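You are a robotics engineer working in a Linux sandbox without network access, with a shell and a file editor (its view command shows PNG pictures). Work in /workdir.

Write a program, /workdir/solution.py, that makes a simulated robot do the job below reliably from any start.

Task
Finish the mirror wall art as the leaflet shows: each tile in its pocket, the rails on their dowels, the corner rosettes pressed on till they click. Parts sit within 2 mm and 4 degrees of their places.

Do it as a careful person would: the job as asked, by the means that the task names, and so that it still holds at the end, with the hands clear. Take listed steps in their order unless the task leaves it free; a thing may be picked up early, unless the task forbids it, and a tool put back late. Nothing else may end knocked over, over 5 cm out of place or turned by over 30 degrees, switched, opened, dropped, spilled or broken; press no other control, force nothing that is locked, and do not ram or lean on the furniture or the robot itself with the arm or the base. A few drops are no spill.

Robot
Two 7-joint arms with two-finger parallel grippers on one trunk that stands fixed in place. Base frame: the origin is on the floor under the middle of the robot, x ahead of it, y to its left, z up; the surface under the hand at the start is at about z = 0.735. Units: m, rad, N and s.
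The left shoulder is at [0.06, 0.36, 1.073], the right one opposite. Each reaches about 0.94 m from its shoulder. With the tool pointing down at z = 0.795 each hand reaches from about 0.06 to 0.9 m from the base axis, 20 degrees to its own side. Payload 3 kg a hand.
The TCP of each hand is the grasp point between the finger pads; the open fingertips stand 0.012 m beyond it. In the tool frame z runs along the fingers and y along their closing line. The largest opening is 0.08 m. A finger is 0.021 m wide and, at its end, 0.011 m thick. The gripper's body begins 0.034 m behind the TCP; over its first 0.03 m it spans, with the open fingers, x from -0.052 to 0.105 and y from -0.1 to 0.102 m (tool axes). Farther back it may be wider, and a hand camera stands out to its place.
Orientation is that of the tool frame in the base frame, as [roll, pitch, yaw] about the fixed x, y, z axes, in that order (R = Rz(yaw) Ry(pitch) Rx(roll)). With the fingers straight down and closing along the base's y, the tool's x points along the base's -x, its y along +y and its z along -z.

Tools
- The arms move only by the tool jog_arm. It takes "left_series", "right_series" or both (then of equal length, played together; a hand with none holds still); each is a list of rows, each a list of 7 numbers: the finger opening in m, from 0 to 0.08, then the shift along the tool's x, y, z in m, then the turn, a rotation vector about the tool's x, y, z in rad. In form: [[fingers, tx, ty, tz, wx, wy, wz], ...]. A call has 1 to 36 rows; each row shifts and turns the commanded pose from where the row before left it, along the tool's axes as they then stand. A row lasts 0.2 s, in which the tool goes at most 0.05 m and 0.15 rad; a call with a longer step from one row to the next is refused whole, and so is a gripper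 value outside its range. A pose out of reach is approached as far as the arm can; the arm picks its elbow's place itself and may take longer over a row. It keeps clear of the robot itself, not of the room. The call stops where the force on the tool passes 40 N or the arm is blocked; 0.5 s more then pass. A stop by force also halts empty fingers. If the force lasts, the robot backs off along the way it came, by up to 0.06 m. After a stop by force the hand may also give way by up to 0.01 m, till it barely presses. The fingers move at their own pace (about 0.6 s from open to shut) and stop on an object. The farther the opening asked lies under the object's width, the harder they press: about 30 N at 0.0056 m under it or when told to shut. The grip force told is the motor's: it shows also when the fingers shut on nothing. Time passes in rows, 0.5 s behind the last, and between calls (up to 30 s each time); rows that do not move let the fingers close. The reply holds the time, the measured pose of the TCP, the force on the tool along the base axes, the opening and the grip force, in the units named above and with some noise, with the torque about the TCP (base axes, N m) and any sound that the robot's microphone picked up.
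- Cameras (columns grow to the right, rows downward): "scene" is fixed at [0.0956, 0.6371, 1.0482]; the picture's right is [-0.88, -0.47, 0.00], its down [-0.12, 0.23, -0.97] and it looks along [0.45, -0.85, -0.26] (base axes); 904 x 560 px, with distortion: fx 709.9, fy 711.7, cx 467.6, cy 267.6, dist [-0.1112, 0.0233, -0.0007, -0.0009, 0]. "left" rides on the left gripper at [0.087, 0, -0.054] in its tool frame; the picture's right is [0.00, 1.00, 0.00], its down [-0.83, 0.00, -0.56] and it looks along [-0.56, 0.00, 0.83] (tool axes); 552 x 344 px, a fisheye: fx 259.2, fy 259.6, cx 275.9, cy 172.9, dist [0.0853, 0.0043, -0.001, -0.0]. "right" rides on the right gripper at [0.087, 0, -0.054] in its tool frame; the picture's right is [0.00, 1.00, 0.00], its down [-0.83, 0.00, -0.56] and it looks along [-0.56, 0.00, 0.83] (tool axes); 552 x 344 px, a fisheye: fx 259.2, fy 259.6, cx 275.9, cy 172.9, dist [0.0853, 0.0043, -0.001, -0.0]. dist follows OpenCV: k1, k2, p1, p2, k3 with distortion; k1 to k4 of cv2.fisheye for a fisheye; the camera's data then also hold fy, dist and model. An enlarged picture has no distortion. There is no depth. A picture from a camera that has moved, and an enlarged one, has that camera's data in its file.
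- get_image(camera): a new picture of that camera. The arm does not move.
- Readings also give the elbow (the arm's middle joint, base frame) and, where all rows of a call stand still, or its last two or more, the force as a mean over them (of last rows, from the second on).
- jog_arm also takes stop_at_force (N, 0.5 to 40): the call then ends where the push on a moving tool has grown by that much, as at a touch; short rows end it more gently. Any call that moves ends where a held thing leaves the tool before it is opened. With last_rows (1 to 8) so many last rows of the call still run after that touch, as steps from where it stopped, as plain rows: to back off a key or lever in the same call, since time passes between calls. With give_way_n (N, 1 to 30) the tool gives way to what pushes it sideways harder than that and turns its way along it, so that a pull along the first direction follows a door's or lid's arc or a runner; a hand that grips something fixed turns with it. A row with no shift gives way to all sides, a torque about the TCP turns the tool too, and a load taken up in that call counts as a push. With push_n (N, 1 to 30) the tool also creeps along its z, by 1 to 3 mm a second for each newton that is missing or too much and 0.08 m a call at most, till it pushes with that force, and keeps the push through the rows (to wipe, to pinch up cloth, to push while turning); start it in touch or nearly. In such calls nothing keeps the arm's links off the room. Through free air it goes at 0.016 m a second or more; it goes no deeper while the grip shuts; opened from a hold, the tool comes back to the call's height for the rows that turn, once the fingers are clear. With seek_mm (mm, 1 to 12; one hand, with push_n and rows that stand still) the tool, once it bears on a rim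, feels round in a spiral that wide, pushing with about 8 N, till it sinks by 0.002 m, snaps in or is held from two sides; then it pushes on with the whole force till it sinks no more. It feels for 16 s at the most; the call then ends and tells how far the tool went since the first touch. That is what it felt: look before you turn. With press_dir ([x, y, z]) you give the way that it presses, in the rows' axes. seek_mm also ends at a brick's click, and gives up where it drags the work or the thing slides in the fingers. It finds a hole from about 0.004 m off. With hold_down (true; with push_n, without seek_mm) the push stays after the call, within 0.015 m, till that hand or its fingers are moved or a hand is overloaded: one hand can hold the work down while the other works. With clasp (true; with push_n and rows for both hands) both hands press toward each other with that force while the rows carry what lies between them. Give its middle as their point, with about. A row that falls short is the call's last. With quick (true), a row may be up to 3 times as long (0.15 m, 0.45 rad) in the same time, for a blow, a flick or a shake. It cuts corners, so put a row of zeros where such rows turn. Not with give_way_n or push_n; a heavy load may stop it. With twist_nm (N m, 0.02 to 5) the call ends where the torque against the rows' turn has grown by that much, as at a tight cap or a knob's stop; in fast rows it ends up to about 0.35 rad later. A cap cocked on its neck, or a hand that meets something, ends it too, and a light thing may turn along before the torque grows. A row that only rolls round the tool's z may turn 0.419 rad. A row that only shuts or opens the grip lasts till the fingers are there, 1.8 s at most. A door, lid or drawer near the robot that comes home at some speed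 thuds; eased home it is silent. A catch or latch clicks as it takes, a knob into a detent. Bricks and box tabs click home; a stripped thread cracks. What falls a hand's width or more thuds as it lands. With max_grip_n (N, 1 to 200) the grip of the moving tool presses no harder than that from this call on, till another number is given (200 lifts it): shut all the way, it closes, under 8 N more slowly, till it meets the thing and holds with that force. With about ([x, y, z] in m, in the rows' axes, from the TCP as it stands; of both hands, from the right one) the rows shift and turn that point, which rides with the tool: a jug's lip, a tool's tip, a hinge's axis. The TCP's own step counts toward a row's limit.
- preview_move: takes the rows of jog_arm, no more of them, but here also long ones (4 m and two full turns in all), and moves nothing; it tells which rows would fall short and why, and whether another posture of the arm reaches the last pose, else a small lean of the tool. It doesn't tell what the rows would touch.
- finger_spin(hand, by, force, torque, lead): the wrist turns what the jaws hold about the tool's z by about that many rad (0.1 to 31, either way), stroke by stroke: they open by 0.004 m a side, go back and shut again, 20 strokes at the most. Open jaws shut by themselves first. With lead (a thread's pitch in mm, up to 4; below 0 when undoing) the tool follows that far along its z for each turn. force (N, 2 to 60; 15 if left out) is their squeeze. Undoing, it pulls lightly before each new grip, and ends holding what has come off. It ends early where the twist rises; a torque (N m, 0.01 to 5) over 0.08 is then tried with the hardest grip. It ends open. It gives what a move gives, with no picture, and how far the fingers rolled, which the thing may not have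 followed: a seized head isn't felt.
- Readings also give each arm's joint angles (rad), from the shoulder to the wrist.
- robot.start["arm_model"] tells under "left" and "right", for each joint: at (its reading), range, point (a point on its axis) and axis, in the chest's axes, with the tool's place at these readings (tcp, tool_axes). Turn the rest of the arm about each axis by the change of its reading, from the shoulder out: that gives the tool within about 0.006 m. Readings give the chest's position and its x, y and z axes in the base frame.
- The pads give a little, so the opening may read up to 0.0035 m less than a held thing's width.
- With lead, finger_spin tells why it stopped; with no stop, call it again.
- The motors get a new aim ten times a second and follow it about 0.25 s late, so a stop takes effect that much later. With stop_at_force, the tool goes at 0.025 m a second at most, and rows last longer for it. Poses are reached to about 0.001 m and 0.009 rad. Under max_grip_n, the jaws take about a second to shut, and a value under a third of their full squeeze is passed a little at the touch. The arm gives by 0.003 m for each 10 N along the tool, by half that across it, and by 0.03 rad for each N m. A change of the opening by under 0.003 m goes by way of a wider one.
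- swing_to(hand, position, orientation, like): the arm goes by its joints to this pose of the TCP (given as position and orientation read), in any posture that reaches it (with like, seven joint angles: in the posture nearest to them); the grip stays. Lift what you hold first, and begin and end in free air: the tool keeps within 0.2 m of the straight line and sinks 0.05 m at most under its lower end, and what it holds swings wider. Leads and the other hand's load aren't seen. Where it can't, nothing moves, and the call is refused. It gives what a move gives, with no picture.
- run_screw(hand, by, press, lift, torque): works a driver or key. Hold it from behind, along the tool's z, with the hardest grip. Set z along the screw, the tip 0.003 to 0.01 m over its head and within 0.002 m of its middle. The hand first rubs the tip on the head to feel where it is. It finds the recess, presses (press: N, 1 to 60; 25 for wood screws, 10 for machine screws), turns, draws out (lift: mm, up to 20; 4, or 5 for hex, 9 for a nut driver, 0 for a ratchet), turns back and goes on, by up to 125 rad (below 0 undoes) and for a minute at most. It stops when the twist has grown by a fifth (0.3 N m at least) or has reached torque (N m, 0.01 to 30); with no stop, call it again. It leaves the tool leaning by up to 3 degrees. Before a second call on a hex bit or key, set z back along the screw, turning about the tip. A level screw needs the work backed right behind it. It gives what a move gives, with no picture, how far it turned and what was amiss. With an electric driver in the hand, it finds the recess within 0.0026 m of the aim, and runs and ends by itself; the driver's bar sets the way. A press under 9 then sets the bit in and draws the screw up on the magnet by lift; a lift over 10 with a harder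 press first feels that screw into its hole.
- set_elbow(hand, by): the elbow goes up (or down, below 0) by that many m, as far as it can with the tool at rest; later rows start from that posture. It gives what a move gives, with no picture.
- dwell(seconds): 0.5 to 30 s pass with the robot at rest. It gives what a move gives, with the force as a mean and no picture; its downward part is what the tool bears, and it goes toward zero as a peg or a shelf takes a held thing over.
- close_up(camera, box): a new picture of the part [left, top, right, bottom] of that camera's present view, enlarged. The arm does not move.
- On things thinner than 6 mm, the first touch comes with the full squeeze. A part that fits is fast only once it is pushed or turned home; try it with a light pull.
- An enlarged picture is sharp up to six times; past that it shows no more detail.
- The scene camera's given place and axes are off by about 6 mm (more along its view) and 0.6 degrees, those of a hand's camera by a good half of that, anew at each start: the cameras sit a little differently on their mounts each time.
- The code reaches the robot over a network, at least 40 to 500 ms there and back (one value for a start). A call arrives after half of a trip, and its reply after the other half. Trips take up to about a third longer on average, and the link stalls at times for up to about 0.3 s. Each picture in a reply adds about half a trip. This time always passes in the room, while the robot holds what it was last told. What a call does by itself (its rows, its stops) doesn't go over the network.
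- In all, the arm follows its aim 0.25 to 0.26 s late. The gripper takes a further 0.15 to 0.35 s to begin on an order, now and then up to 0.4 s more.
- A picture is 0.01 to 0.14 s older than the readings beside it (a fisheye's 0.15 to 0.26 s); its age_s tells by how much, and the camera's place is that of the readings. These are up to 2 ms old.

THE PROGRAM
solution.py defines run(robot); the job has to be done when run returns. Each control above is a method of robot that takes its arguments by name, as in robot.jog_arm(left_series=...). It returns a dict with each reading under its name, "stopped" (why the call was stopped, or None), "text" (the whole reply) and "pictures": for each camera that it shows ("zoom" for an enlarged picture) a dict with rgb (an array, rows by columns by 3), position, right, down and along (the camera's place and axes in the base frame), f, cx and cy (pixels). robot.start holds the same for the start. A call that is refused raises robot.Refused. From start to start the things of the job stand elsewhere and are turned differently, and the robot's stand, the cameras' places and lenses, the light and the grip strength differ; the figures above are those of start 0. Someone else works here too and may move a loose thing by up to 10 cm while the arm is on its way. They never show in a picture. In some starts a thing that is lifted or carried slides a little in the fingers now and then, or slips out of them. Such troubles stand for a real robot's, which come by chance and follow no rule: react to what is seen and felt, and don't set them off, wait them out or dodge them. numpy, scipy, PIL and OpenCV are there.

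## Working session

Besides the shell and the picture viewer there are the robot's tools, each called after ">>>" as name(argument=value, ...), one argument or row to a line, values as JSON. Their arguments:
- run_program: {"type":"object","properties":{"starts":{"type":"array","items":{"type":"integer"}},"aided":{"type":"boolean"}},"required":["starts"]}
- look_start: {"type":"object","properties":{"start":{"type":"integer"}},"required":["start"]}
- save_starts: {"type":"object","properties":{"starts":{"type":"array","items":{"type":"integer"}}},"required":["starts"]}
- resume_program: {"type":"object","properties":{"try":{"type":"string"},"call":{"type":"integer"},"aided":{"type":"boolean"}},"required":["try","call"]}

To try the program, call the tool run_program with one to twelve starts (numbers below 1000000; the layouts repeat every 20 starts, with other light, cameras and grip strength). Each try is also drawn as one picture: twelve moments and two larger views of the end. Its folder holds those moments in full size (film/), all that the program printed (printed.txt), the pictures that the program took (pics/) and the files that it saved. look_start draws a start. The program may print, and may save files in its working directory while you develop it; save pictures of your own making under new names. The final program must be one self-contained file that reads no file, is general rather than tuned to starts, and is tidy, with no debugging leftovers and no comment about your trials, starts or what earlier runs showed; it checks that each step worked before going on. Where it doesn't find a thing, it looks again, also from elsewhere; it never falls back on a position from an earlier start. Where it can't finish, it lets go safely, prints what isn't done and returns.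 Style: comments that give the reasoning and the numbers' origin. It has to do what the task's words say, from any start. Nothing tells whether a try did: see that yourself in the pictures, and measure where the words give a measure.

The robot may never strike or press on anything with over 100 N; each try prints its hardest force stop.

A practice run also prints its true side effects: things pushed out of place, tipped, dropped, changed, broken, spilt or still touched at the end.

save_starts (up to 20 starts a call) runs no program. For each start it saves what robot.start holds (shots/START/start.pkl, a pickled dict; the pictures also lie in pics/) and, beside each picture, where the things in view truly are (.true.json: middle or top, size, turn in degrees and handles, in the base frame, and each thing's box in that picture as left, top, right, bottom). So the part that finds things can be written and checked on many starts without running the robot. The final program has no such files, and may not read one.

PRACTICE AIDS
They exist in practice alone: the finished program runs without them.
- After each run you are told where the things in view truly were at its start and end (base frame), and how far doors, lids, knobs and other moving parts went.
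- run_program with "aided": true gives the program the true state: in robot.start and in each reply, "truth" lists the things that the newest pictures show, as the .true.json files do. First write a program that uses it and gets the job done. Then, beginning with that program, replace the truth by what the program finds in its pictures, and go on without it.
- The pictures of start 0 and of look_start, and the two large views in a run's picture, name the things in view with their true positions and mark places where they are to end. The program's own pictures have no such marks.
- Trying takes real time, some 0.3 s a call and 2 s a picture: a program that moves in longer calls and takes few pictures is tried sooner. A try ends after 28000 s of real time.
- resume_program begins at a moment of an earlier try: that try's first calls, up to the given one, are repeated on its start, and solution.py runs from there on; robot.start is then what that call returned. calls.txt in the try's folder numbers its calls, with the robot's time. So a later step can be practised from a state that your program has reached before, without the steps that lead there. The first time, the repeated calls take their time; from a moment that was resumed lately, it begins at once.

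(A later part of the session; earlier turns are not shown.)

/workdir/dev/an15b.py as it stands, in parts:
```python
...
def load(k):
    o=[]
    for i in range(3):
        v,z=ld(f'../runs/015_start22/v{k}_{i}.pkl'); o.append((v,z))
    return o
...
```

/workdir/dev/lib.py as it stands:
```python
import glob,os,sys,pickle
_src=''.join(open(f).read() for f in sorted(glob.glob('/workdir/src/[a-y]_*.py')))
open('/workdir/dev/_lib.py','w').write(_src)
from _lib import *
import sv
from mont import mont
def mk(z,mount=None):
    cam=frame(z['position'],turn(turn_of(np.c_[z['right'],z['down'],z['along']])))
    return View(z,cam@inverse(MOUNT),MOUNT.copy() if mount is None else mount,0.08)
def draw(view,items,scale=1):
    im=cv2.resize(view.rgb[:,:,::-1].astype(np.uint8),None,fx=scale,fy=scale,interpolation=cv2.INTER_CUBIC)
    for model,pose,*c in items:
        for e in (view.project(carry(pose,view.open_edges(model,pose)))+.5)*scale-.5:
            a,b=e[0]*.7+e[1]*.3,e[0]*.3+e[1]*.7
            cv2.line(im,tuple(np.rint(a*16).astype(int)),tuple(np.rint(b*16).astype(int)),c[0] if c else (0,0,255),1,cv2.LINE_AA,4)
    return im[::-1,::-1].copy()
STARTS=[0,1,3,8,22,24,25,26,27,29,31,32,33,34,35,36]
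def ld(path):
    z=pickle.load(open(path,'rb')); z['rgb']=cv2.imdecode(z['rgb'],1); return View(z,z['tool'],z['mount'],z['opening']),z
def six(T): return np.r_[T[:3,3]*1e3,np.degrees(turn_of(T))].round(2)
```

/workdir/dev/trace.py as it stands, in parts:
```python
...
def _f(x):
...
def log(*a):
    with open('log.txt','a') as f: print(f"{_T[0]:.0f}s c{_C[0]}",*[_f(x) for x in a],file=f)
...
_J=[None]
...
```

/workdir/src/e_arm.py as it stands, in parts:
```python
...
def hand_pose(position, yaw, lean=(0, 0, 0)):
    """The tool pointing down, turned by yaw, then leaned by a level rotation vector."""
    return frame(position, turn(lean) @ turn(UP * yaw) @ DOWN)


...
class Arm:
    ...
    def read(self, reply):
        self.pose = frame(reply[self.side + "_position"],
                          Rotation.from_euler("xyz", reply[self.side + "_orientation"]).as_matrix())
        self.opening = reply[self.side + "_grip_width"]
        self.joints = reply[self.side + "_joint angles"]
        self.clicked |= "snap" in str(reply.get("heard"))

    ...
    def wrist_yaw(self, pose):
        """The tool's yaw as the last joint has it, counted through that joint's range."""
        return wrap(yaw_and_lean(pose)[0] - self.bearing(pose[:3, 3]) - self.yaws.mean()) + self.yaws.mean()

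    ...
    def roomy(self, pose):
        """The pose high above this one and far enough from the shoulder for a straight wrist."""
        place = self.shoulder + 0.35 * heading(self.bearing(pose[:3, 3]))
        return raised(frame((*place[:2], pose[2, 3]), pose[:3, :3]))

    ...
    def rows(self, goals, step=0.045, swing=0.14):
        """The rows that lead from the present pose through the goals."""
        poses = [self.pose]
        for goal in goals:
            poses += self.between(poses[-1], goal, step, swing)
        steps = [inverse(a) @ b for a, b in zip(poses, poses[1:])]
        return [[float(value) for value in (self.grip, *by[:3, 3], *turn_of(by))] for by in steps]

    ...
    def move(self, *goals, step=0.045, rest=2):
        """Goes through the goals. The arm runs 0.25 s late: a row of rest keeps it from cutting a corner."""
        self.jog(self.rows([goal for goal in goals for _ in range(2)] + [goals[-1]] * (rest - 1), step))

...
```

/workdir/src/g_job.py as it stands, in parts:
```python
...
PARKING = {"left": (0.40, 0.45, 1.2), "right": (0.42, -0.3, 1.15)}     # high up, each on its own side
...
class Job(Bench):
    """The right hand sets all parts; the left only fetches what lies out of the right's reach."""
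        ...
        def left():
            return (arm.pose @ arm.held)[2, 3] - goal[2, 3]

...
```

```bash
cd /workdir; cat dev/trace.py dev/mkd.sh dev/xrails.py; cat runs/021_start24/log.txt; echo ------; cat runs/021_start18/log.txt
```

```text
# ======== development tracing (not part of the final program)
import pickle,time
_T=[0.0]; _N=[0]; _C=[0]
def _f(x):
    if isinstance(x,np.ndarray): return (np.r_[x[:3,3]*1e3,np.degrees(yaw_of(x))].round(1).tolist() if x.shape==(4,4) else x.round(3).tolist())
    if isinstance(x,(float,np.floating)): return round(float(x),3)
    if isinstance(x,Thing): return f"<{x.shape and x.shape.name} {x.match:.2f} {x.spot[:2].round(3).tolist()}>"
    if isinstance(x,Seat): return f"seat{SEATS.index(x)}"
    if isinstance(x,Shape): return x.name
    if isinstance(x,Arm): return x.side
    if isinstance(x,View): return f"v{x.n}"
    if isinstance(x,Model): return 'panel'
    if isinstance(x,(list,tuple)): return [_f(y) for y in x[:7]]
    if isinstance(x,Solid): return 's'
    return x
def log(*a):
    with open('log.txt','a') as f: print(f"{_T[0]:.0f}s c{_C[0]}",*[_f(x) for x in a],file=f)
def six(T): return np.r_[T[:3,3]*1e3,np.degrees(turn_of(T))].round(1).tolist()
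_look=Arm.look
def look(self,points=None):
    v=_look(self,points); _N[0]+=1; v.n=_N[0]; _C[0]+=1
    pickle.dump(dict(rgb=cv2.imencode('.png',v.rgb.astype(np.uint8))[1],f=v.f,cx=v.centre[0]+.5,cy=v.centre[1]+.5,tool=v.tool,mount=v.mount,opening=v.opening,held=self.held if self.load else None,panel=_J[0].panel,filled=[SEATS.index(s) for s in _J[0].filled]),open(f'v{v.n}.pkl','wb'))
    return v
Arm.look=look
_read=Arm.read
def read(self,reply):
    _read(self,reply); _T[0]=reply['time']; self.reply=reply
    if reply.get('truth'): _TR[0]=reply['truth']
    if reply is not self.robot.start: _C[0]+=1
    if reply.get('stopped') and 'changed by as much' not in reply['stopped']: log('   STOP',reply['stopped'][:150],self.pose,self.opening)
    with open('joints.txt','a') as f: print(_C[0],round(_T[0]),self.side,_f(self.pose),reply[self.side+'_joint angles'],reply[self.side+'_elbow'],file=f)
    if reply.get('heard'): log('   heard',reply['heard'])
_TR=[None]
Arm.read=read
_cf=Arm.can_follow
def can_follow(self,goals):
    r=_cf(self,goals); _C[0]+=1
    if not r: log('   cannot follow',self.side,[round(self.strain(g),2) for g in goals],[round(self.wrist_yaw(g),2) for g in goals])
    return r
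Arm.can_follow=can_follow
_lower=Arm.lower
def lower(self,depth,force,step=MM):
    z=self.position[2]; r=_lower(self,depth,force,step); log('    lower',round(depth*1e3,1),force,'->',r,round((z-self.position[2])*1e3,1),self.reply[self.side+'_ft_force']); return r
Arm.lower=lower
_fit=fit_pose; _Q=[0]
def fit_pose(view,model,pose,*a,**k):
    p,m=_fit(view,model,pose,*a,**k)
    if not _Q[0]: log('    fit',view,model,m,six(inverse(pose)@p))
    return p,m
_search=search
def search(*a,**k):
    _Q[0]+=1
    try: return _search(*a,**k)
    finally: _Q[0]-=1
_J=[None]
def _wrap(name,before=True,after=None):
    old=getattr(Job,name)
    def new(self,*a,**k):
        _J[0]=self
        if before: log(name,*a)
        try: r=old(self,*a,**k)
        except Trouble as t:
            if name in('mount_next','survey','free_hands'): log('TROUBLE',str(t))
            raise
        if after: after(self,r,*a)
        return r
    setattr(Job,name,new)
def _dump(j,r):
    log(' room',j.room.front,j.room.end,len(j.room.leaflets),j.panel,' '.join(_f(t) for t in j.things))
    pickle.dump(dict(panel=j.panel,end=j.room.end,inland=np.packbits(j.room.inland),leaflets=[l.corners for l in j.room.leaflets],things=[([(m,s.name,p) for m,s,p in t.guesses],t.solid.corners) for t in j.things]),open(f'survey{j.surveys}.pkl','wb'))
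_wrap('survey',after=_dump); _wrap('mount_next',False); _wrap('free_hands',False)
_wrap('inspect',False,lambda j,r,t:log(' inspect',f'v{_N[0]}',t,t.settled,t.pose if t.pose is not None else '',[(round(float(m),2),s.name) for m,s,_ in t.guesses[1:2]]))
_wrap('calibrate',False,lambda j,r,arm,*a:log(' mount',six(inverse(MOUNT)@arm.mount)))
_wrap('take',after=lambda j,r,arm,*a:log('  held',six(arm.held)[:3],arm.opening,arm.reply[arm.side+'_grip_force']))
_wrap('push_home',False,lambda j,r,seat,goal:log('  push',r,six(inverse(goal)@j.right.pose@j.right.held)))
_wrap('check',False,lambda j,r,seat:log('  check',seat,r))
for _n in ('insert','set_down','drag','bring_near'): _wrap(_n)

def _state(j):
    def arm(a): return dict(mount=None if a.mount is MOUNT else a.mount,offset=a.offset,reply={k:v for k,v in a.reply.items() if k!='pictures'},grip=a.grip)
    r=j.room
    return dict(start={k:v for k,v in j.right.robot.start.items()},panel=j.panel,filled=[SEATS.index(s) for s in j.filled],surveys=j.surveys,working=j.working.side,
        left=arm(j.left),right=arm(j.right),room={k:(np.packbits(v) if getattr(v,'dtype',0)==bool else v) for k,v in r.__dict__.items() if k not in('wall','slab','leaflets')},
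        leaflets=[l.corners for l in r.leaflets],wall=r.wall.corners,
        things=[([(m,s.name,p) for m,s,p in t.guesses],t.solid.corners,t.settled,t.looks,t.match,t.shape and t.shape.name,t.pose) for t in j.things],c=_C[0],n=_N[0])
_mn=Job.mount_next
def _mount_next(self,step):
    s=_state(self)
    if not os.path.exists('start.pkl'): pickle.dump(s['start'],open('start.pkl','wb'))
    del s['start']; pickle.dump(s,open(f'state{_C[0]}.pkl','wb')); log('state',len(self.filled))
    return _mn(self,step)
import os
Job.mount_next=_mount_next
class _Proxy:
    def __init__(s,r,start): s.__dict__.update(_r=r,start=start)
    def __getattr__(s,k): return getattr(s._r,k)
def _restore(robot,path):
    s=pickle.load(open(path,'rb')); start=pickle.load(open(os.path.dirname(path)+'/start.pkl','rb'))
    j=Job(_Proxy(robot,start)); _J[0]=j; names={x.name:x for x in SHAPES}
    j.panel,j.filled,j.surveys,j.working=s['panel'],[SEATS[i] for i in s['filled']],s['surveys'],getattr(j,s['working'])
    for a in (j.left,j.right):
        z=s[a.side]; a.mount=MOUNT if z['mount'] is None else z['mount']; a.read(z['reply']); a.grip=z['grip']
    j.room=r=Room.__new__(Room)
    for k,v in s['room'].items(): setattr(r,k,np.unpackbits(v)[:PLAN.shape[0]*PLAN.shape[1]].reshape(PLAN.shape[:2])>0 if getattr(v,'dtype',0)==np.uint8 else v)
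    r.wall=Solid(s['wall']); r.slab=block((-1,2),(-2,2),(0,TABLE)); r.leaflets=[Solid(c) for c in s['leaflets']]
    for g,c,settled,looks,m,name,pose in s['things']:
        t=Thing([(a,names[b],p) for a,b,p in g],Solid(c)); t.settled,t.looks,t.match,t.shape,t.pose=settled,looks,m,names.get(name),pose; j.things.append(t)
    _C[0],_N[0]=s['c'],s['n']
    pickle.dump(start,open('start.pkl','wb'))
    return j
_sw=Arm.swing
def swing(self,goal):
    q=self.joints; _sw(self,goal); log('   swing',goal,np.round(q,1).tolist(),'->',np.round(self.joints,1).tolist(),six(inverse(goal)@self.pose))
Arm.swing=swing
#!/bin/bash
# development build: program + tracing (+ optional extra file)
cat /workdir/src/[a-y]_*.py /workdir/dev/trace.py ${1:+/workdir/dev/$1.py} > /workdir/solution.py && python3 -c "import ast;ast.parse(open('/workdir/solution.py').read())"
SEATS[:]=[s for s in SEATS if s.step>=5]
_drag=Job.drag
def drag(self,arm,thing,tool,opening,shift):
    def truth():
        r=arm.robot.get_image(camera='scene'); c=[t for t in r.get('truth',[]) if thing.shape.kind in t['name']]
        t=min(c,key=lambda t:apart(t['centre'],thing.spot)); return t['centre'],t['yaw'],t['tilt']
    log('lean',np.linalg.norm(yaw_and_lean(tool)[1]),self.margin(hand_solids(tool,opening),self.obstacles(thing))*1e3,truth()); _drag(self,arm,thing,tool,opening,shift); log('  dragged',truth())
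Job.drag=drag
0s c0 survey
30s c15     fit v7 panel 0.865 [-0.5, 0.6, -1.4, 0.0, -0.3, 0.5]
30s c15     fit v7 panel 0.702 [0.7, -0.6, -1.2, -0.0, 0.4, 0.5]
36s c17     fit v8 panel 0.882 [-5.0, -4.7, -0.5, 0.1, -0.1, -0.0]
42s c19     fit v9 panel 0.808 [-0.1, 0.4, -0.4, -0.0, -0.3, -0.0]
46s c21     fit v10 panel 0.882 [0.1, -0.2, -2.4, -0.1, -0.3, 0.1]
53s c23     fit v11 panel 0.874 [4.4, -3.2, -2.2, -0.3, -0.1, 0.0]
53s c23  mount [-1.4, -4.3, -2.8, -0.0, 0.2, 0.2]
53s c23  room 0.21 -0.638 4 [354.8, -243.0, 735.0, -86.6] <rosette -0.00 [0.509, 0.155]> <long rail 0.87 [0.362, -0.437]> <rosette 0.71 [0.519, -0.191]> <rosette 0.11 [0.345, 0.185]> <rosette 0.19 [0.421, 0.163]> <rosette 0.07 [0.481, 0.214]> <rosette 0.72 [0.578, -0.105]> <rosette 0.29 [0.605, 0.152]> <rosette 0.03 [0.513, -0.063]> <long rail 0.69 [0.422, -0.507]> <rosette 0.75 [0.616, -0.418]> <rosette 0.14 [0.288, 0.063]> <rosette 0.54 [0.532, -0.299]> <rosette 0.26 [0.414, 0.023]> <rosette 0.34 [0.35, -0.006]> <short rail 0.71 [0.428, -0.562]> <rosette -0.27 [0.222, 0.061]> <rosette 0.17 [0.422, 0.31]> <rosette 0.30 [0.285, -0.015]> <rosette -0.29 [0.223, -0.065]> <rosette 0.28 [0.311, 0.315]> <short rail 0.61 [0.312, -0.622]> <rosette -0.07 [0.31, 0.387]> <rosette -0.06 [0.455, 0.384]> <rosette -0.28 [0.22, -0.173]> <rosette 0.24 [0.451, 0.434]>
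53s c23 state 0
68s c25  inspect v12 <long rail 0.91 [0.361, -0.435]> True [361.0, -434.8, 734.7, -176.5] [[0.78, 'short rail']]
68s c26 take right <long rail 0.91 [0.361, -0.435]> [0.0, 0.0, 24.0, -0.0] 0.03
74s c28     fit v13 long rail 0.815 [-0.0, -0.3, 0.0, -0.0, -0.0, -0.0]
83s c33     lower 22.0 6 -> False 22.7 [-0.5, 0.1, -0.4]
86s c35   held [-0.1, 0.0, 24.0] 0.017 40.8
86s c35 insert seat0 [450.6, -237.3, 744.0, -86.6]
91s c37     fit v14 long rail 0.818 [-0.0, 0.1, -0.0, -0.0, 0.0, 0.2]
91s c37     fit v14 panel 0.883 [0.3, 0.4, -0.0, 0.0, -0.0, 0.1]
98s c40     lower 11.8 4 -> True 9.7 [0.2, -0.9, -0.8]
99s c41     lower 2.1 7 -> False 0.3 [1.8, 1.9, 2.1]
99s c41   push True [0.5, -0.5, 1.4, 0.4, 0.1, 0.0]
108s c45     fit v15 panel 0.861 [-0.1, -0.1, -0.0, -0.0, 0.0, -0.1]
108s c45     fit v15 long rail 0.744 [0.7, -0.7, 0.0, 0.0, 0.0, 0.3]
108s c45   check seat0 True
108s c45 state 1
112s c47  inspect v16 <long rail 0.84 [0.422, -0.508]> True [422.1, -508.3, 734.8, 178.9] [[0.71, 'short rail']]
112s c48 take right <long rail 0.84 [0.422, -0.508]> [0.0, 0.0, 24.0, -0.0] 0.03
118s c50     fit v17 long rail 0.831 [0.0, -0.1, 0.0, -0.0, -0.0, 0.0]
125s c54     lower 22.0 6 -> False 21.2 [-0.4, -0.1, -1.0]
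129s c56   held [-0.0, 0.0, 23.6] 0.017 40.9
129s c56 insert seat1 [259.2, -248.9, 744.0, -86.6]
131s c57    STOP stopped in row 7 (right hand): the held thing left the tool; the commanded pose is now the measured one [412.6, -460.7, 826.3, -167.0] 0.0
131s c57 TROUBLE the long rail has slipped out of the hand
131s c57 survey
163s c71     fit v24 panel 0.801 [-0.2, 1.9, 0.0, 0.0, -0.0, 0.4]
163s c71     fit v24 panel 0.535 [0.2, -1.9, 0.0, 0.0, 0.0, 0.4]
163s c71     fit v24 panel 0.8 [-0.2, -0.4, 0.0, 0.0, -0.0, -0.0]
163s c71  room 0.21 -0.638 4 [354.7, -243.0, 735.0, -86.6] <rosette -0.03 [0.505, 0.154]> <rosette 0.13 [0.348, 0.185]> <rosette 0.73 [0.519, -0.191]> <rosette 0.04 [0.479, 0.214]> <rosette 0.18 [0.422, 0.163]> <rosette 0.07 [0.513, -0.061]> <rosette 0.73 [0.578, -0.104]> <rosette 0.24 [0.608, 0.155]> <rosette 0.65 [0.53, -0.301]> <rosette 0.14 [0.292, 0.066]> <long rail 0.72 [0.423, -0.5]> <rosette 0.67 [0.616, -0.418]> <rosette 0.22 [0.348, -0.012]> <rosette 0.26 [0.415, 0.024]> <rosette 0.32 [0.283, -0.014]> <rosette -0.26 [0.22, 0.07]> <rosette 0.16 [0.421, 0.307]> <rosette -0.26 [0.221, -0.067]> <rosette 0.25 [0.31, 0.313]> <short rail 0.75 [0.428, -0.562]> <short rail 0.66 [0.312, -0.622]> <rosette -0.02 [0.456, 0.387]> <rosette -0.06 [0.307, 0.389]> <rosette 0.01 [0.456, 0.439]> <rosette 0.15 [0.318, 0.44]>
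163s c71 state 1
175s c73  inspect v25 <long rail 0.83 [0.423, -0.501]> True [422.9, -501.4, 734.8, -179.2] [[0.7, 'short rail']]
175s c74 take right <long rail 0.83 [0.423, -0.501]> [0.0, 0.0, 24.0, -0.0] 0.03
182s c76     fit v26 long rail 0.807 [-0.0, 0.1, 0.0, -0.0, -0.0, -0.0]
189s c80     lower 22.0 6 -> False 21.1 [0.0, -0.6, -1.1]
192s c82   held [-0.5, 0.0, 23.2] 0.017 40.6
192s c82 insert seat1 [258.8, -248.6, 744.0, -86.6]
197s c83 TROUBLE the right arm finds no posture
197s c83 set_down right [422.9, -501.4, 734.8, -179.2]
202s c85     fit v27 long rail 0.809 [-0.0, 0.1, 0.0, -0.0, -0.0, 0.2]
208s c87     lower 14.0 4 -> True 10.4 [0.4, 1.2, -0.7]
216s c91 survey
248s c105     fit v34 panel 0.799 [-0.5, 1.8, 0.0, 0.0, -0.0, 0.4]
248s c105     fit v34 panel 0.534 [0.5, -1.7, 0.0, 0.0, 0.0, 0.4]
248s c105     fit v34 panel 0.795 [-0.3, -0.2, 0.0, 0.0, -0.0, 0.0]
248s c105  room 0.21 -0.638 4 [354.5, -242.7, 735.0, -86.6] <rosette 0.75 [0.519, -0.19]> <rosette 0.12 [0.506, 0.152]> <rosette 0.14 [0.424, 0.164]> <long rail 0.77 [0.421, -0.502]> <rosette 0.18 [0.345, 0.187]> <rosette 0.33 [0.606, 0.149]> <rosette 0.15 [0.29, 0.064]> <rosette 0.26 [0.417, 0.018]> <rosette 0.74 [0.616, -0.418]> <rosette 0.72 [0.578, -0.105]> <rosette 0.07 [0.482, 0.213]> <rosette 0.68 [0.531, -0.3]> <rosette -0.00 [0.513, -0.062]> <rosette 0.33 [0.349, -0.007]> <short rail 0.72 [0.428, -0.562]> <rosette 0.25 [0.286, -0.016]> <rosette -0.24 [0.223, -0.079]> <short rail 0.66 [0.312, -0.622]> <rosette 0.17 [0.423, 0.308]> <rosette 0.26 [0.308, 0.314]> <rosette -0.11 [0.763, -0.362]> <rosette -0.01 [0.453, 0.385]> <rosette 0.02 [0.304, 0.388]> <rosette -0.20 [0.222, -0.179]>
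248s c105 state 1
260s c107  inspect v35 <long rail 0.85 [0.421, -0.501]> True [420.9, -500.7, 734.8, -179.6] [[0.72, 'short rail']]
260s c108 take right <long rail 0.85 [0.421, -0.501]> [0.0, 0.0, 24.0, -0.0] 0.03
267s c110     fit v36 long rail 0.813 [-0.0, -0.2, 0.0, -0.0, -0.0, -0.1]
273s c113     lower 22.0 6 -> False 21.7 [-0.2, -0.3, -0.2]
277s c116   held [0.1, 0.0, 23.9] 0.017 40.9
277s c116 insert seat1 [258.7, -248.3, 744.0, -86.6]
282s c117 TROUBLE the right arm finds no posture
282s c117 set_down right [420.9, -500.5, 734.8, -179.7]
287s c119     fit v37 long rail 0.803 [-0.0, 0.2, 0.0, -0.0, -0.0, 0.1]
292s c121     lower 14.0 4 -> True 4.9 [-0.1, -0.7, 0.0]
300s c125 survey
332s c139     fit v44 panel 0.785 [-0.4, 2.0, 0.0, 0.0, 0.0, 0.4]
332s c139     fit v44 panel 0.523 [0.5, -1.9, 0.0, 0.0, 0.0, 0.4]
332s c139     fit v44 panel 0.787 [0.0, 0.2, 0.0, 0.0, 0.0, -0.0]
332s c139  room 0.21 -0.638 4 [354.7, -242.7, 735.0, -86.6] <rosette 0.06 [0.505, 0.154]> <rosette 0.18 [0.427, 0.163]> <rosette 0.05 [0.346, 0.185]> <rosette 0.71 [0.519, -0.191]> <rosette 0.73 [0.579, -0.104]> <rosette 0.01 [0.513, -0.061]> <rosette 0.22 [0.606, 0.154]> <rosette 0.06 [0.479, 0.215]> <rosette 0.75 [0.616, -0.418]> <rosette 0.58 [0.53, -0.301]> <long rail 0.73 [0.422, -0.497]> <rosette 0.16 [0.291, 0.063]> <rosette 0.33 [0.348, -0.01]> <rosette 0.25 [0.414, 0.018]> <rosette 0.17 [0.424, 0.308]> <rosette 0.27 [0.286, -0.016]> <rosette 0.29 [0.312, 0.312]> <short rail 0.75 [0.428, -0.562]> <rosette -0.27 [0.224, -0.061]> <rosette -0.26 [0.222, 0.06]> <rosette 0.03 [0.454, 0.386]> <short rail 0.61 [0.312, -0.622]> <rosette -0.07 [0.306, 0.388]> <rosette 0.09 [0.457, 0.44]> <rosette -0.19 [0.223, -0.166]> <rosette 0.18 [0.321, 0.437]> <rosette 0.09 [0.745, -0.361]>
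332s c139 state 1
345s c141  inspect v45 <long rail 0.82 [0.421, -0.498]> True [421.3, -498.3, 734.8, -179.5] [[0.69, 'short rail']]
345s c142 take right <long rail 0.82 [0.421, -0.498]> [0.0, 0.0, 24.0, -0.0] 0.03
< truncated lines 200-208 >
...ey
418s c173     fit v54 panel 0.789 [-0.1, 1.7, 0.0, 0.0, 0.0, 0.4]
418s c173     fit v54 panel 0.526 [0.2, -1.6, 0.0, 0.0, 0.0, 0.4]
418s c173     fit v54 panel 0.789 [0.3, -0.3, 0.0, 0.0, -0.0, 0.0]
418s c173  room 0.21 -0.638 4 [354.4, -243.0, 735.0, -86.6] <rosette 0.15 [0.505, 0.153]> <rosette 0.76 [0.519, -0.191]> <rosette 0.12 [0.346, 0.185]> <rosette 0.09 [0.427, 0.164]> <rosette 0.06 [0.48, 0.216]> <rosette 0.12 [0.294, 0.063]> <long rail 0.72 [0.422, -0.496]> <rosette 0.05 [0.513, -0.062]> <rosette 0.72 [0.578, -0.104]> <rosette 0.27 [0.605, 0.154]> <rosette 0.64 [0.53, -0.301]> <rosette 0.67 [0.616, -0.418]> <rosette 0.25 [0.413, 0.018]> <rosette 0.33 [0.348, -0.006]> <rosette -0.24 [0.221, 0.064]> <rosette -0.22 [0.221, -0.077]> <rosette 0.30 [0.286, -0.016]> <short rail 0.72 [0.428, -0.562]> <rosette 0.27 [0.312, 0.315]> <rosette 0.20 [0.421, 0.311]> <short rail 0.67 [0.312, -0.622]> <rosette -0.09 [0.307, 0.388]> <rosette -0.07 [0.751, -0.362]> <rosette -0.02 [0.456, 0.384]> <rosette 0.24 [0.459, 0.435]>
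418s c173 state 1
430s c175  inspect v55 <long rail 0.82 [0.422, -0.495]> True [422.2, -495.4, 734.8, -179.4] [[0.7, 'short rail']]
430s c176 take right <long rail 0.82 [0.422, -0.495]> [0.0, 0.0, 24.0, -0.0] 0.03
436s c178     fit v56 long rail 0.801 [0.0, -0.2, 0.0, -0.0, -0.0, -0.0]
441s c180     lower 22.0 6 -> False 23.0 [-0.2, 0.4, 0.0]
444s c182   held [0.3, 0.0, 23.8] 0.017 40.5
444s c182 insert seat1 [258.6, -248.6, 744.0, -86.6]
449s c183 TROUBLE the right arm finds no posture
449s c183 set_down right [422.2, -495.2, 734.8, -179.4]
454s c185     fit v57 long rail 0.839 [-0.0, 0.1, 0.0, -0.0, 0.0, 0.1]
460s c187     lower 14.0 4 -> True 9.5 [0.2, 0.6, -0.6]
468s c191 survey
500s c205     fit v64 panel 0.792 [-0.2, 1.9, 0.0, 0.0, 0.0, 0.4]
500s c205     fit v64 panel 0.522 [0.3, -1.8, 0.0, 0.0, 0.0, 0.4]
500s c205     fit v64 panel 0.792 [-0.1, 0.2, 0.0, 0.0, 0.0, -0.0]
500s c205  room 0.21 -0.638 4 [354.6, -242.9, 735.0, -86.6] <rosette 0.75 [0.519, -0.191]> <rosette -0.00 [0.511, 0.156]> <rosette 0.20 [0.426, 0.165]> <rosette 0.32 [0.607, 0.156]> <long rail 0.74 [0.423, -0.497]> <rosette 0.15 [0.346, 0.186]> <rosette 0.73 [0.616, -0.418]> <rosette 0.72 [0.578, -0.105]> <rosette 0.24 [0.413, 0.022]> <rosette 0.13 [0.481, 0.214]> <rosette 0.09 [0.514, -0.062]> <rosette 0.16 [0.291, 0.062]> <rosette 0.60 [0.53, -0.301]> <rosette 0.35 [0.348, -0.01]> <short rail 0.73 [0.428, -0.562]> <rosette 0.23 [0.284, -0.018]> <rosette 0.18 [0.42, 0.308]> <rosette -0.27 [0.223, 0.047]> <rosette -0.25 [0.224, -0.071]> <short rail 0.62 [0.312, -0.622]> <rosette 0.24 [0.311, 0.314]> <rosette -0.07 [0.451, 0.383]> <rosette 0.08 [0.31, 0.392]> <rosette -0.22 [0.224, -0.187]> <rosette -0.01 [0.748, -0.361]>
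500s c205 state 1
513s c207  inspect v65 <long rail 0.88 [0.423, -0.496]> True [422.7, -496.0, 734.7, -179.3] [[0.75, 'short rail']]
513s c208 take right <long rail 0.88 [0.423, -0.496]> [0.0, 0.0, 24.0, -0.0] 0.03
520s c210     fit v66 long rail 0.795 [-0.0, -0.1, 0.0, -0.0, -0.0, -0.0]
526s c213     lower 22.0 6 -> False 22.6 [1.0, 0.4, 0.6]
530s c216   held [0.4, 0.0, 23.7] 0.017 41.3
530s c216 insert seat1 [258.8, -248.6, 744.0, -86.6]
535s c217 TROUBLE the right arm finds no posture
535s c217 set_down right [422.7, -495.9, 734.7, -179.4]
540s c219     fit v67 long rail 0.827 [-0.0, 0.1, 0.0, -0.0, -0.0, 0.1]
546s c221     lower 14.0 4 -> True 5.8 [-1.3, -0.1, -0.6]
------
0s c0 survey
23s c15     fit v7 panel 0.939 [0.6, 2.7, 1.6, -0.2, -0.1, -0.8]
23s c15     fit v7 panel 0.743 [-0.5, -2.7, 1.7, 0.2, 0.1, -0.8]
29s c17     fit v8 panel 0.944 [-0.5, -1.7, 1.5, 0.0, -0.3, 0.0]
34s c19     fit v9 panel 0.883 [0.1, -0.2, 1.6, -0.3, -0.0, 0.0]
37s c21     fit v10 panel 0.941 [0.1, 0.1, 0.9, -0.3, -0.0, -0.0]
43s c23     fit v11 panel 0.918 [1.5, -0.2, 1.1, -0.0, 0.2, 0.0]
43s c23  mount [-0.6, -2.7, 0.9, -0.3, 0.0, -0.0]
43s c23  room 0.212 -0.638 3 [348.3, -229.3, 735.0, -90.7] <long rail 0.93 [0.388, -0.421]> <rosette 0.13 [0.383, 0.194]> <rosette 0.16 [0.456, 0.12]> <long rail 0.90 [0.382, -0.475]> <rosette 0.09 [0.334, 0.087]> <rosette 0.63 [0.544, -0.332]> <rosette 0.27 [0.539, 0.053]> <rosette 0.74 [0.577, -0.08]> <rosette 0.21 [0.323, 0.229]> <rosette 0.22 [0.629, 0.144]> <rosette 0.14 [0.473, 0.027]> <rosette 0.07 [0.268, 0.075]> <rosette 0.08 [0.403, -0.035]> <short rail 0.84 [0.324, -0.539]> <rosette 0.77 [0.505, -0.563]> <rosette 0.77 [0.306, -0.012]> <rosette 0.25 [0.42, 0.308]> <rosette 0.32 [0.311, 0.314]> <rosette 0.25 [0.669, -0.03]> <short rail 0.83 [0.376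, -0.622]> <rosette -0.00 [0.312, 0.388]> <rosette -0.06 [0.455, 0.388]> <rosette 0.13 [0.469, 0.44]>
43s c23 state 0
57s c25  inspect v12 <long rail 0.98 [0.388, -0.421]> True [387.8, -421.0, 735.0, 175.1] [[0.85, 'short rail']]
57s c26 take right <long rail 0.98 [0.388, -0.421]> [0.0, 0.0, 24.0, -0.0] 0.03
61s c28     fit v13 long rail 0.904 [-0.0, 0.1, 0.0, -0.0, -0.0, 0.0]
69s c34     lower 22.0 6 -> False 22.0 [0.5, 0.6, 0.3]
73s c38   held [0.3, 0.0, 24.1] 0.017 28.3
73s c38 insert seat0 [444.3, -230.5, 744.0, -90.7]
78s c40     fit v14 long rail 0.782 [-0.0, 0.3, 0.0, -0.0, -0.0, -0.0]
78s c40     fit v14 panel 0.933 [0.3, 0.5, -0.0, 0.0, -0.0, 0.0]
82s c43     lower 12.0 4 -> True 4.0 [-0.6, 0.6, 0.1]
83s c44     lower 8.0 7 -> True 0.4 [-0.4, 1.1, -0.4]
83s c45     fit v15 long rail 0.435 [0.0, -0.7, -0.0, 0.0, 0.0, 0.1]
83s c45   push False [0.6, 0.7, 7.1, -0.3, 0.2, 0.1]
85s c47     fit v16 long rail 0.858 [0.0, -0.1, -0.0, 0.0, 0.0, 0.1]
85s c47     fit v16 long rail 0.868 [0.0, -0.1, -0.3, 0.0, 0.0, 0.1]
85s c47     fit v16 panel 0.92 [0.3, 0.2, -0.0, 0.0, -0.0, 0.0]
88s c49     lower 11.9 4 -> True 4.4 [-1.1, 0.5, 0.1]
90s c50     lower 7.5 7 -> False 5.9 [-0.8, 0.0, 1.8]
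90s c50   push True [-0.4, 0.1, 1.1, 0.1, 0.1, 0.2]
98s c54     fit v17 panel 0.925 [-0.5, -0.4, -0.0, 0.0, 0.0, -0.1]
98s c54     fit v17 long rail 0.78 [0.1, 0.5, 0.0, -0.0, -0.0, 0.0]
98s c54   check seat0 True
98s c54 state 1
102s c56  inspect v18 <long rail 0.88 [0.382, -0.475]> True [381.6, -474.8, 734.8, -179.9] [[0.75, 'short rail']]
102s c57 take right <long rail 0.88 [0.382, -0.475]> [0.0, 0.0, 24.0, -0.0] 0.03
107s c59     fit v19 long rail 0.861 [-0.0, 0.0, 0.0, 0.0, -0.0, 0.0]
110s c61     lower 22.0 6 -> False 19.9 [0.4, 0.4, -0.4]
114s c64   held [-0.2, 0.0, 24.6] 0.017 28.3
114s c64 insert seat1 [252.7, -228.1, 744.0, -90.7]
118s c65 TROUBLE the right arm finds no posture
118s c65 set_down right [381.6, -474.9, 734.8, -179.9]
122s c67     fit v20 long rail 0.8 [-0.0, 0.2, 0.0, -0.0, -0.0, 0.1]
127s c69     lower 14.0 4 -> True 8.4 [0.0, 0.7, 1.5]
134s c73 survey
161s c87     fit v27 panel 0.851 [1.0, 1.7, 0.0, 0.0, 0.0, -0.8]
161s c87     fit v27 panel 0.57 [-1.0, -1.7, 0.0, 0.0, 0.0, -0.8]
161s c87     fit v27 panel 0.852 [-0.0, -0.2, 0.0, 0.0, 0.0, -0.0]
161s c87  room 0.212 -0.636 3 [348.5, -229.3, 735.0, -90.8] <rosette 0.26 [0.384, 0.197]> <rosette 0.17 [0.455, 0.12]> <rosette 0.10 [0.326, 0.089]> <rosette 0.19 [0.323, 0.23]> <rosette 0.68 [0.544, -0.332]> <long rail 0.91 [0.385, -0.477]> <rosette 0.76 [0.577, -0.079]> <rosette 0.30 [0.539, 0.05]> <rosette 0.06 [0.27, 0.077]> <rosette 0.10 [0.398, -0.033]> <rosette 0.20 [0.628, 0.144]> <rosette 0.15 [0.473, 0.027]> <rosette 0.79 [0.306, -0.012]> <short rail 0.81 [0.324, -0.539]> <rosette 0.24 [0.423, 0.308]> <rosette 0.35 [0.31, 0.316]> <rosette 0.77 [0.504, -0.563]> <rosette 0.25 [0.669, -0.027]> <short rail 0.79 [0.376, -0.622]> <rosette -0.07 [0.31, 0.388]> <rosette -0.06 [0.454, 0.388]> <rosette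 0.13 [0.456, 0.439]> <rosette 0.09 [0.326, 0.438]>
161s c87 state 1
172s c89  inspect v28 <long rail 0.88 [0.384, -0.477]> True [384.5, -477.1, 734.8, 180.0] [[0.75, 'short rail']]
172s c90 take right <long rail 0.88 [0.384, -0.477]> [0.0, 0.0, 24.0, -0.0] 0.03
177s c92     fit v29 long rail 0.88 [0.0, -0.6, 0.0, 0.0, -0.0, 0.0]
180s c94     lower 22.0 6 -> False 20.4 [-0.1, 1.0, 0.8]
184s c97   held [0.1, 0.0, 23.9] 0.017 27.4
184s c97 insert seat1 [252.5, -228.0, 744.0, -90.8]
188s c98 TROUBLE the right arm finds no posture
188s c98 set_down right [384.5, -476.5, 734.8, 180.0]
192s c100     fit v30 long rail 0.799 [0.0, 0.2, 0.0, -0.0, -0.0, -0.2]
197s c102     lower 14.0 4 -> True 8.2 [0.9, -0.8, 0.0]
204s c106 survey
231s c120     fit v37 panel 0.853 [0.9, 1.6, 0.0, 0.0, 0.0, -0.7]
231s c120     fit v37 panel 0.559 [-0.8, -1.6, 0.0, 0.0, 0.0, -0.7]
231s c120     fit v37 panel 0.852 [-0.2, -0.1, 0.0, 0.0, 0.0, 0.0]
231s c120  room 0.21 -0.638 3 [348.4, -229.1, 735.0, -90.7] <long rail 0.96 [0.384, -0.474]> <rosette 0.10 [0.332, 0.087]> <rosette 0.19 [0.457, 0.121]> <rosette 0.24 [0.538, 0.052]> <rosette 0.33 [0.385, 0.196]> <rosette 0.12 [0.472, 0.031]> <rosette 0.68 [0.544, -0.333]> <rosette 0.21 [0.627, 0.145]> <rosette 0.04 [0.269, 0.075]> <short rail 0.86 [0.324, -0.54]> <rosette 0.22 [0.326, 0.225]> <rosette 0.75 [0.576, -0.079]> <rosette 0.76 [0.505, -0.564]> <rosette 0.31 [0.402, -0.031]> <rosette 0.72 [0.307, -0.011]> <short rail 0.82 [0.376, -0.622]> <rosette 0.29 [0.42, 0.309]> <rosette 0.32 [0.666, -0.025]> <rosette 0.33 [0.309, 0.314]> <rosette -0.00 [0.45, 0.388]> <rosette 0.17 [0.31, 0.387]>
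231s c120 state 1
242s c122  inspect v38 <long rail 0.88 [0.383, -0.474]> True [383.2, -474.1, 734.8, -179.9] [[0.76, 'short rail']]
242s c123 take right <long rail 0.88 [0.383, -0.474]> [0.0, 0.0, 24.0, -0.0] 0.03
246s c125     fit v39 long rail 0.906 [0.0, -0.2, 0.0, 0.0, -0.0, 0.0]
250s c127     lower 22.0 6 -> False 21.1 [0.1, -0.2, 0.6]
253s c129   held [0.2, 0.0, 24.0] 0.017 28.0
253s c129 insert seat1 [252.4, -227.8, 744.0, -90.7]
257s c130 TROUBLE the right arm finds no posture
257s c130 set_down right [383.2, -473.9, 734.8, -179.9]
261s c132     fit v40 long rail 0.888 [-0.0, 0.2, 0.0, -0.0, -0.0, 0.1]
266s c134     lower 14.0 4 -> True 9.3 [-2.6, 1.3, 9.2]
276s c139 survey
302s c153     fit v47 panel 0.85 [1.0, 1.6, 0.0, 0.0, -0.0, -0.8]
302s c153     fit v47 panel 0.561 [-1.0, -1.6, 0.0, 0.0, 0.0, -0.7]
302s c153     fit v47 panel 0.85 [0.2, -0.0, 0.0, 0.0, 0.0, -0.0]
302s c153  room 0.21 -0.638 3 [348.4, -229.3, 735.0, -90.8] <rosette 0.15 [0.385, 0.195]> <rosette 0.61 [0.544, -0.332]> <rosette 0.15 [0.456, 0.121]> <rosette 0.72 [0.577, -0.079]> <long rail 0.93 [0.384, -0.473]> <rosette 0.20 [0.627, 0.146]> <rosette 0.17 [0.324, 0.228]> <rosette 0.28 [0.54, 0.053]> <rosette 0.12 [0.33, 0.087]> <rosette 0.05 [0.399, -0.034]> <rosette 0.14 [0.47, 0.025]> <rosette 0.12 [0.27, 0.078]> <rosette 0.21 [0.417, 0.311]> <rosette 0.77 [0.306, -0.012]> <short rail 0.82 [0.324, -0.539]> <rosette 0.33 [0.309, 0.313]> <rosette 0.27 [0.666, -0.03]> <rosette 0.77 [0.504, -0.564]> <short rail 0.77 [0.376, -0.622]> <rosette -0.18 [0.458, 0.388]> <rosette -0.03 [0.309, 0.389]> <rosette 0.09 [0.456, 0.439]> <rosette 0.13 [0.322, 0.438]>
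302s c153 state 1
313s c155  inspect v48 <long rail 0.88 [0.384, -0.474]> True [383.6, -473.6, 734.8, -179.9] [[0.76, 'short rail']]
313s c156 take right <long rail 0.88 [0.384, -0.474]> [0.0, 0.0, 24.0, -0.0] 0.03
317s c158     fit v49 long rail 0.887 [-0.0, 0.1, 0.0, -0.0, -0.0, 0.0]
323s c162     lower 22.0 6 -> False 21.2 [-0.5, 0.3, 0.1]
326s c164   held [-0.1, 0.0, 23.8] 0.017 27.6
326s c164 insert seat1 [252.4, -228.0, 744.0, -90.8]
330s c165 TROUBLE the right arm finds no posture
330s c165 set_down right [383.6, -473.6, 734.8, -179.9]
334s c167     fit v50 long rail 0.84 [-0.0, 0.2, 0.0, -0.0, -0.0, 0.2]
339s c169     lower 14.0 4 -> True 7.4 [0.0, -0.7, 0.7]
349s c174 survey
375s c188     fit v57 panel 0.847 [0.8, 1.6, 0.0, 0.0, 0.0, -0.8]
375s c188     fit v57 panel 0.565 [-0.8, -1.6, 0.0, 0.0, 0.0, -0.7]
375s c188     fit v57 panel 0.846 [-0.2, 0.0, 0.0, 0.0, 0.0, 0.0]
375s c188  room 0.21 -0.638 3 [348.4, -229.1, 735.0, -90.8] <rosette 0.10 [0.454, 0.12]> <rosette 0.07 [0.329, 0.087]> <long rail 0.90 [0.383, -0.473]> <rosette 0.22 [0.384, 0.195]> <rosette 0.23 [0.323, 0.225]> <rosette 0.23 [0.54, 0.052]> <rosette -0.03 [0.269, 0.076]> <rosette 0.68 [0.544, -0.332]> <rosette 0.15 [0.471, 0.029]> <rosette 0.76 [0.576, -0.079]> <short rail 0.84 [0.324, -0.539]> <rosette 0.20 [0.629, 0.144]> <rosette 0.15 [0.4, -0.034]> <rosette 0.74 [0.504, -0.563]> <rosette 0.74 [0.306, -0.011]> <rosette 0.33 [0.31, 0.314]> <rosette 0.24 [0.422, 0.311]> <short rail 0.83 [0.376, -0.622]> <rosette 0.23 [0.665, -0.028]> <rosette 0.03 [0.315, 0.389]> <rosette -0.03 [0.452, 0.388]> <rosette 0.23 [0.464, 0.439]>
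375s c188 state 1
387s c190  inspect v58 <long rail 0.88 [0.382, -0.473]> True [382.4, -472.9, 734.9, -179.9] [[0.75, 'short rail']]
387s c191 take right <long rail 0.88 [0.382, -0.473]> [0.0, 0.0, 24.0, -0.0] 0.03
391s c193     fit v59 long rail 0.898 [-0.0, 0.1, 0.0, 0.0, -0.0, 0.1]
396s c196     lower 22.0 6 -> False 21.8 [0.2, -0.1, -0.1]
398s c197   held [0.4, 0.0, 23.9] 0.017 27.8
398s c197 insert seat1 [252.4, -227.8, 744.0, -90.8]
402s c198 TROUBLE the right arm finds no posture
402s c198 set_down right [382.4, -473.0, 734.9, -179.8]
406s c200     fit v60 long rail 0.844 [-0.0, 0.2, 0.0, -0.0, -0.0, 0.1]
411s c202     lower 14.0 4 -> True 7.7 [-1.6, 0.2, 4.6]
421s c207 survey
447s c221     fit v67 panel 0.844 [0.8, 1.5, 0.0, 0.0, 0.0, -0.7]
447s c221     fit v67 panel 0.565 [-0.8, -1.4, 0.0, 0.0, 0.0, -0.7]
447s c221     fit v67 panel 0.846 [-0.0, -0.2, 0.0, 0.0, 0.0, 0.0]
447s c221  room 0.21 -0.638 3 [348.2, -229.0, 735.0, -90.7] <long rail 0.93 [0.384, -0.472]> <rosette 0.16 [0.453, 0.12]> <rosette 0.37 [0.382, 0.194]> <rosette 0.18 [0.54, 0.051]> <rosette 0.09 [0.326, 0.087]> <rosette 0.17 [0.628, 0.144]> <rosette 0.62 [0.545, -0.333]> <rosette 0.71 [0.577, -0.079]> <rosette 0.19 [0.47, 0.029]> <rosette 0.25 [0.324, 0.225]> <rosette -0.01 [0.27, 0.074]> <rosette 0.11 [0.402, -0.033]> <short rail 0.84 [0.324, -0.54]> <rosette 0.77 [0.505, -0.564]> <rosette 0.74 [0.307, -0.011]> <rosette 0.25 [0.422, 0.31]> <rosette 0.25 [0.668, -0.029]> <short rail 0.82 [0.376, -0.622]> <rosette -0.33 [0.221, -0.073]> <rosette 0.33 [0.311, 0.314]> <rosette -0.05 [0.455, 0.388]> <rosette 0.08 [0.311, 0.39]>
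447s c221 state 1
458s c223  inspect v68 <long rail 0.88 [0.384, -0.472]> True [383.6, -471.6, 734.9, -179.6] [[0.76, 'short rail']]
458s c224 take right <long rail 0.88 [0.384, -0.472]> [0.0, 0.0, 24.0, -0.0] 0.03
463s c226     fit v69 long rail 0.89 [0.0, -0.0, 0.0, -0.0, -0.0, 0.1]
467s c229     lower 22.0 6 -> False 23.2 [-0.8, 0.3, 0.0]
470s c231   held [0.1, 0.0, 24.3] 0.017 27.7
470s c231 insert seat1 [252.2, -227.8, 744.0, -90.7]
474s c232 TROUBLE the right arm finds no posture
474s c232 set_down right [383.6, -471.6, 734.9, -179.5]
479s c234     fit v70 long rail 0.885 [-0.0, 0.2, 0.0, -0.0, -0.0, 0.0]
483s c236     lower 14.0 4 -> True 7.7 [-1.4, -0.3, -0.7]
495s c242    swing [422.1, -303.0, 1150.0, 179.9] [0.6, -0.7, -0.3, 2.4, -0.2, 1.3, 0.4] -> [0.2, -0.6, -0.0, 2.4, 0.0, 1.3, 0.2] [0.4, 0.3, -0.4, 0.0, 0.0, 0.0]
```

```bash
cd /workdir; cat dev/kin.py; ls dev; python3 - <<'E'
import pickle,numpy as np
s=pickle.load(open('shots/0/start.pkl','rb'))
m=s['arm_model']['right']
for k,v in m.items(): print(k,np.round(v,3).tolist() if not isinstance(v,(str,dict)) else v)
E
grep -n "" runs/021_start24/calls.txt | sed -n 82,86p | cut -c1-400
```

```text
from lib import *
S=pickle.load(open('../shots/2/start.pkl','rb')); M=S['arm_model']['right']
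P=np.array(M['point'])+S['chest position']; A=np.array(M['axis']); A/=np.linalg.norm(A,axis=1)[:,None]; Q0=np.array(M['at']); RG=np.array(M['range'])
T0=frame(np.array(M['tcp'])+S['chest position'],turn(turn_of(np.array(M['tool_axes']).T)))
def fk(q):
    T=np.eye(4); pts=[]
    for p,a,d in zip(P,A,q-Q0):
        pts.append(carry(T,p)); R=turn(a*d); T=T@frame(p-R@p,R)
    return T@T0,np.array(pts)
def ik(goal,q7,q):
    def err(x):
        T,_=fk(np.r_[x,q7]); return np.r_[T[:3,3]-goal[:3,3],.3*turn_of(inverse(goal)@T)]
    r=least_squares(err,q[:6].clip(RG[:6,0]+.01,RG[:6,1]-.01),bounds=(RG[:6,0],RG[:6,1])); return np.r_[r.x,q7],np.linalg.norm(r.fun)
def swivel(pts):
    s,e,w=pts[0],pts[3],pts[4]; n=(w-s)/np.linalg.norm(w-s); side=np.cross(UP,n); side/=np.linalg.norm(side); return np.arctan2((e-s)@side,(e-s)@np.cross(n,side))
if __name__=='__main__':
  for name,p,yaw in (('tile',(0.32,-0.31,0.77),101),('rail',(0.259,-0.248,0.79),90),('ros',(0.243,-0.315,0.805),0),('ros',(0.243,-0.315,0.805),180),('ros.25',(0.312,-0.398,0.805),0)):
    print(name,p,yaw); g=hand_pose(p,np.radians(yaw)); b=np.arctan2(p[1]+.36,p[0]-.06)
    for d in np.arange(-2,2.1,.4):
        q7=wrap(b-np.radians(yaw)+d+.785)-.785; out=[]
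        for seed in ([b,.3,0,2.8,d,.3],[b+1,.6,-1,2.8,d,.3],[b-1,.6,1,2.8,d,.3],[b,-.3,0,2.8,d,.9]):
            q,e=ik(g,q7,np.array(seed))
            if e<5e-4:
                pts=fk(q)[1]; s=f"sw {swivel(pts):.1f} E {pts[3].round(2)} q4-7 {q[3:].round(1)}"
                if s not in out: out.append(s)
        if out: print('  d',round(d,1),' | '.join(out))
_lib.py
an13.py
an14.py
an14b.py
an14c.py
an14d.py
an14e.py
an15.py
an15b.py
an15c.py
an20.py
an21.py
an22.py
an23.py
an24.py
ba.py
ba2.py
base.py
bev.py
cal.pkl
cal.py
ed.py
geo.py
geo2.py
geo3.py
geo4.py
kin.py
lib.py
m0.png
m12.png
m6.png
mk.sh
mkd.sh
mont.py
o.png
o2.png
obs.pkl
panel_ortho.png
plan.py
pockets.pkl
res.py
st.py
sv.py
t.png
t2.png
tiles.pkl
trace.py
tt.py
views.pkl
x.pkl
x1.py
x2.py
x3.py
x4.py
xbase.py
xdrag.py
xprev.py
xrails.py
at [-0.129, -0.565, 0.044, 2.79, 0.03, 0.916, -0.11]
range [[-2.862, 2.862], [-1.728, 1.728], [-2.862, 2.862], [0.105, 3.037], [-2.862, 2.862], [-0.576, 3.124], [-3.648, 2.077]]
point [[0.06, -0.36, 0.0], [0.06, -0.36, 0.0], [-0.108, -0.338, 0.267], [-0.038, -0.344, 0.311], [0.315, -0.38, 0.143], [0.315, -0.38, 0.143], [0.402, -0.39, 0.036]]
axis [[0.0, 0.0, 1.0], [0.128, 0.992, 0.0], [-0.531, 0.069, 0.844], [0.091, 0.996, -0.024], [0.788, -0.087, -0.609], [0.109, 0.994, 0.0], [-0.0, 0.0, -1.0]]
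82:82 189.0 s jog_arm
83:83 190.4 s jog_arm
84:84 192.3 s jog_arm
85:85 196.7 s jog_arm
86:86 201.9 s jog_armTraceback (most recent call last):
  File "<stdin>", line 4, in <module>
    return _wrapfunc(a, 'round', decimals=decimals, out=out)
    return _wrapit(obj, method, *args, **kwds)
    result = getattr(arr, method)(*args, **kwds)
numpy._core._exceptions._UFuncOutputCastingError: Cannot cast ufunc 'multiply' output from dtype('float64') to dtype('bool') with casting rule 'same_kind'
```

```bash
cd /workdir; cat > dev/xswing.py <<'E'
def run(robot):
    j=Job(robot); _J[0]=j; a=j.right
    j.working=j.left; j.room=None
    j.left.move(hand_pose(PARKING['left'],0))
    def sw(goal,like=None):
        ang=Rotation.from_matrix(goal[:3,:3]).as_euler('xyz')
        k=dict(like=[float(x) for x in like]) if like is not None else {}
        try:
            r=robot.swing_to(hand='right',position=goal[:3,3].tolist(),orientation=ang.tolist(),**k); a.read(r)
            log('OK',_f(goal),np.round(a.joints,2).tolist(),r['right_elbow'],r['stopped'],r['text'][:200]); return True
        except robot.Refused as e:
            log('REF',_f(goal),str(e)); return False
    def pv(goal):
        r=robot.preview_move(right_series=a.rows([goal],0.3,1.0)); log('PV',_f(goal),r['text'][:600])
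    for yaw in (np.pi/2,-np.pi/2,0):
      for p in ((0.2525,-0.228,0.86),):
        g=hand_pose(p,yaw)
        a.move(a.roomy(g)); log('roomy',np.round(a.joints,2).tolist())
        for z in (0.86,0.82,0.79,0.768): pv(hand_pose((*p[:2],z),yaw))
        last,bearing=-a.wrist_yaw(g),a.bearing(g[:3,3])
        side=np.sign(-a.yaws.mean()-last)
        like=[bearing+0.4*side,0.35,-0.4*side,2.9,-1.9*side,-0.25,last+1.6*side]
        for z in (0.86,0.83):
          g=hand_pose((*p[:2],z),yaw)
          if sw(g,like) or sw(g):
            pv(hand_pose((*p[:2],0.768),yaw)); sw(a.roomy(g),[bearing,0,0,2.5,0,.7,last]); break
E
dev/mkd.sh xswing
```

```text
(no output)
```

>>> run_program(
  starts=[18],
)

```text
start 18: the program ran to its end; ended at 40 s after 25 calls; force stops 0; side effects: none; picture: runs/022_start18/film.png
truly, at the start (base frame, m): painted art panel middle [0.349, -0.23, 0.745], turned -91.0 degrees; gold mirror tile middle [0.385, 0.195, 0.742], turned 52.0 degrees; black mirror tile middle [0.452, 0.121, 0.742], turned -7.0 degrees; silver mirror tile middle [0.269, 0.075, 0.742], turned -98.0 degrees; silver mirror tile middle [0.328, 0.086, 0.742], turned 154.0 degrees; gold mirror tile middle [0.543, 0.054, 0.742], turned -108.0 degrees; silver mirror tile middle [0.669, -0.026, 0.742], turned 16.0 degrees; black mirror tile middle [0.471, 0.026, 0.742], turned 75.0 degrees; black mirror tile middle [0.323, 0.226, 0.742], turned -70.0 degrees; silver mirror tile middle [0.624, 0.148, 0.742], turned 129.0 degrees; gold mirror tile middle [0.399, -0.03, 0.742], turned -19.0 degrees; long frame rail middle [0.388, -0.421, 0.746], turned -5.0 degrees; long frame rail middle [0.382, -0.475, 0.746], turned 0.0 degrees; short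 frame rail middle [0.376, -0.622, 0.746], turned -3.0 degrees; short frame rail middle [0.323, -0.54, 0.746], turned -15.0 degrees; corner rosette middle [0.577, -0.079, 0.754], turned 140.0 degrees
truly, at the end (base frame, m): painted art panel middle [0.349, -0.23, 0.745], turned -91.0 degrees; gold mirror tile middle [0.385, 0.195, 0.742], turned 52.0 degrees; black mirror tile middle [0.452, 0.121, 0.742], turned -7.0 degrees; silver mirror tile middle [0.269, 0.075, 0.742], turned -98.0 degrees; silver mirror tile middle [0.328, 0.086, 0.742], turned 154.0 degrees; gold mirror tile middle [0.543, 0.054, 0.742], turned -108.0 degrees; silver mirror tile middle [0.669, -0.026, 0.742], turned 16.0 degrees; black mirror tile middle [0.471, 0.026, 0.742], turned 75.0 degrees; black mirror tile middle [0.323, 0.226, 0.742], turned -70.0 degrees; silver mirror tile middle [0.624, 0.148, 0.742], turned 129.0 degrees; gold mirror tile middle [0.399, -0.03, 0.742], turned -19.0 degrees; long frame rail middle [0.388, -0.421, 0.746], turned -5.0 degrees; long frame rail middle [0.382, -0.475, 0.746], turned 0.0 degrees; short frame rail middle [0.376, -0.622, 0.746], turned -3.0 degrees; short frame rail middle [0.323, -0.54, 0.746], turned -15.0 degrees; corner rosette middle [0.577, -0.079, 0.754], turned 140.0 degrees
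```

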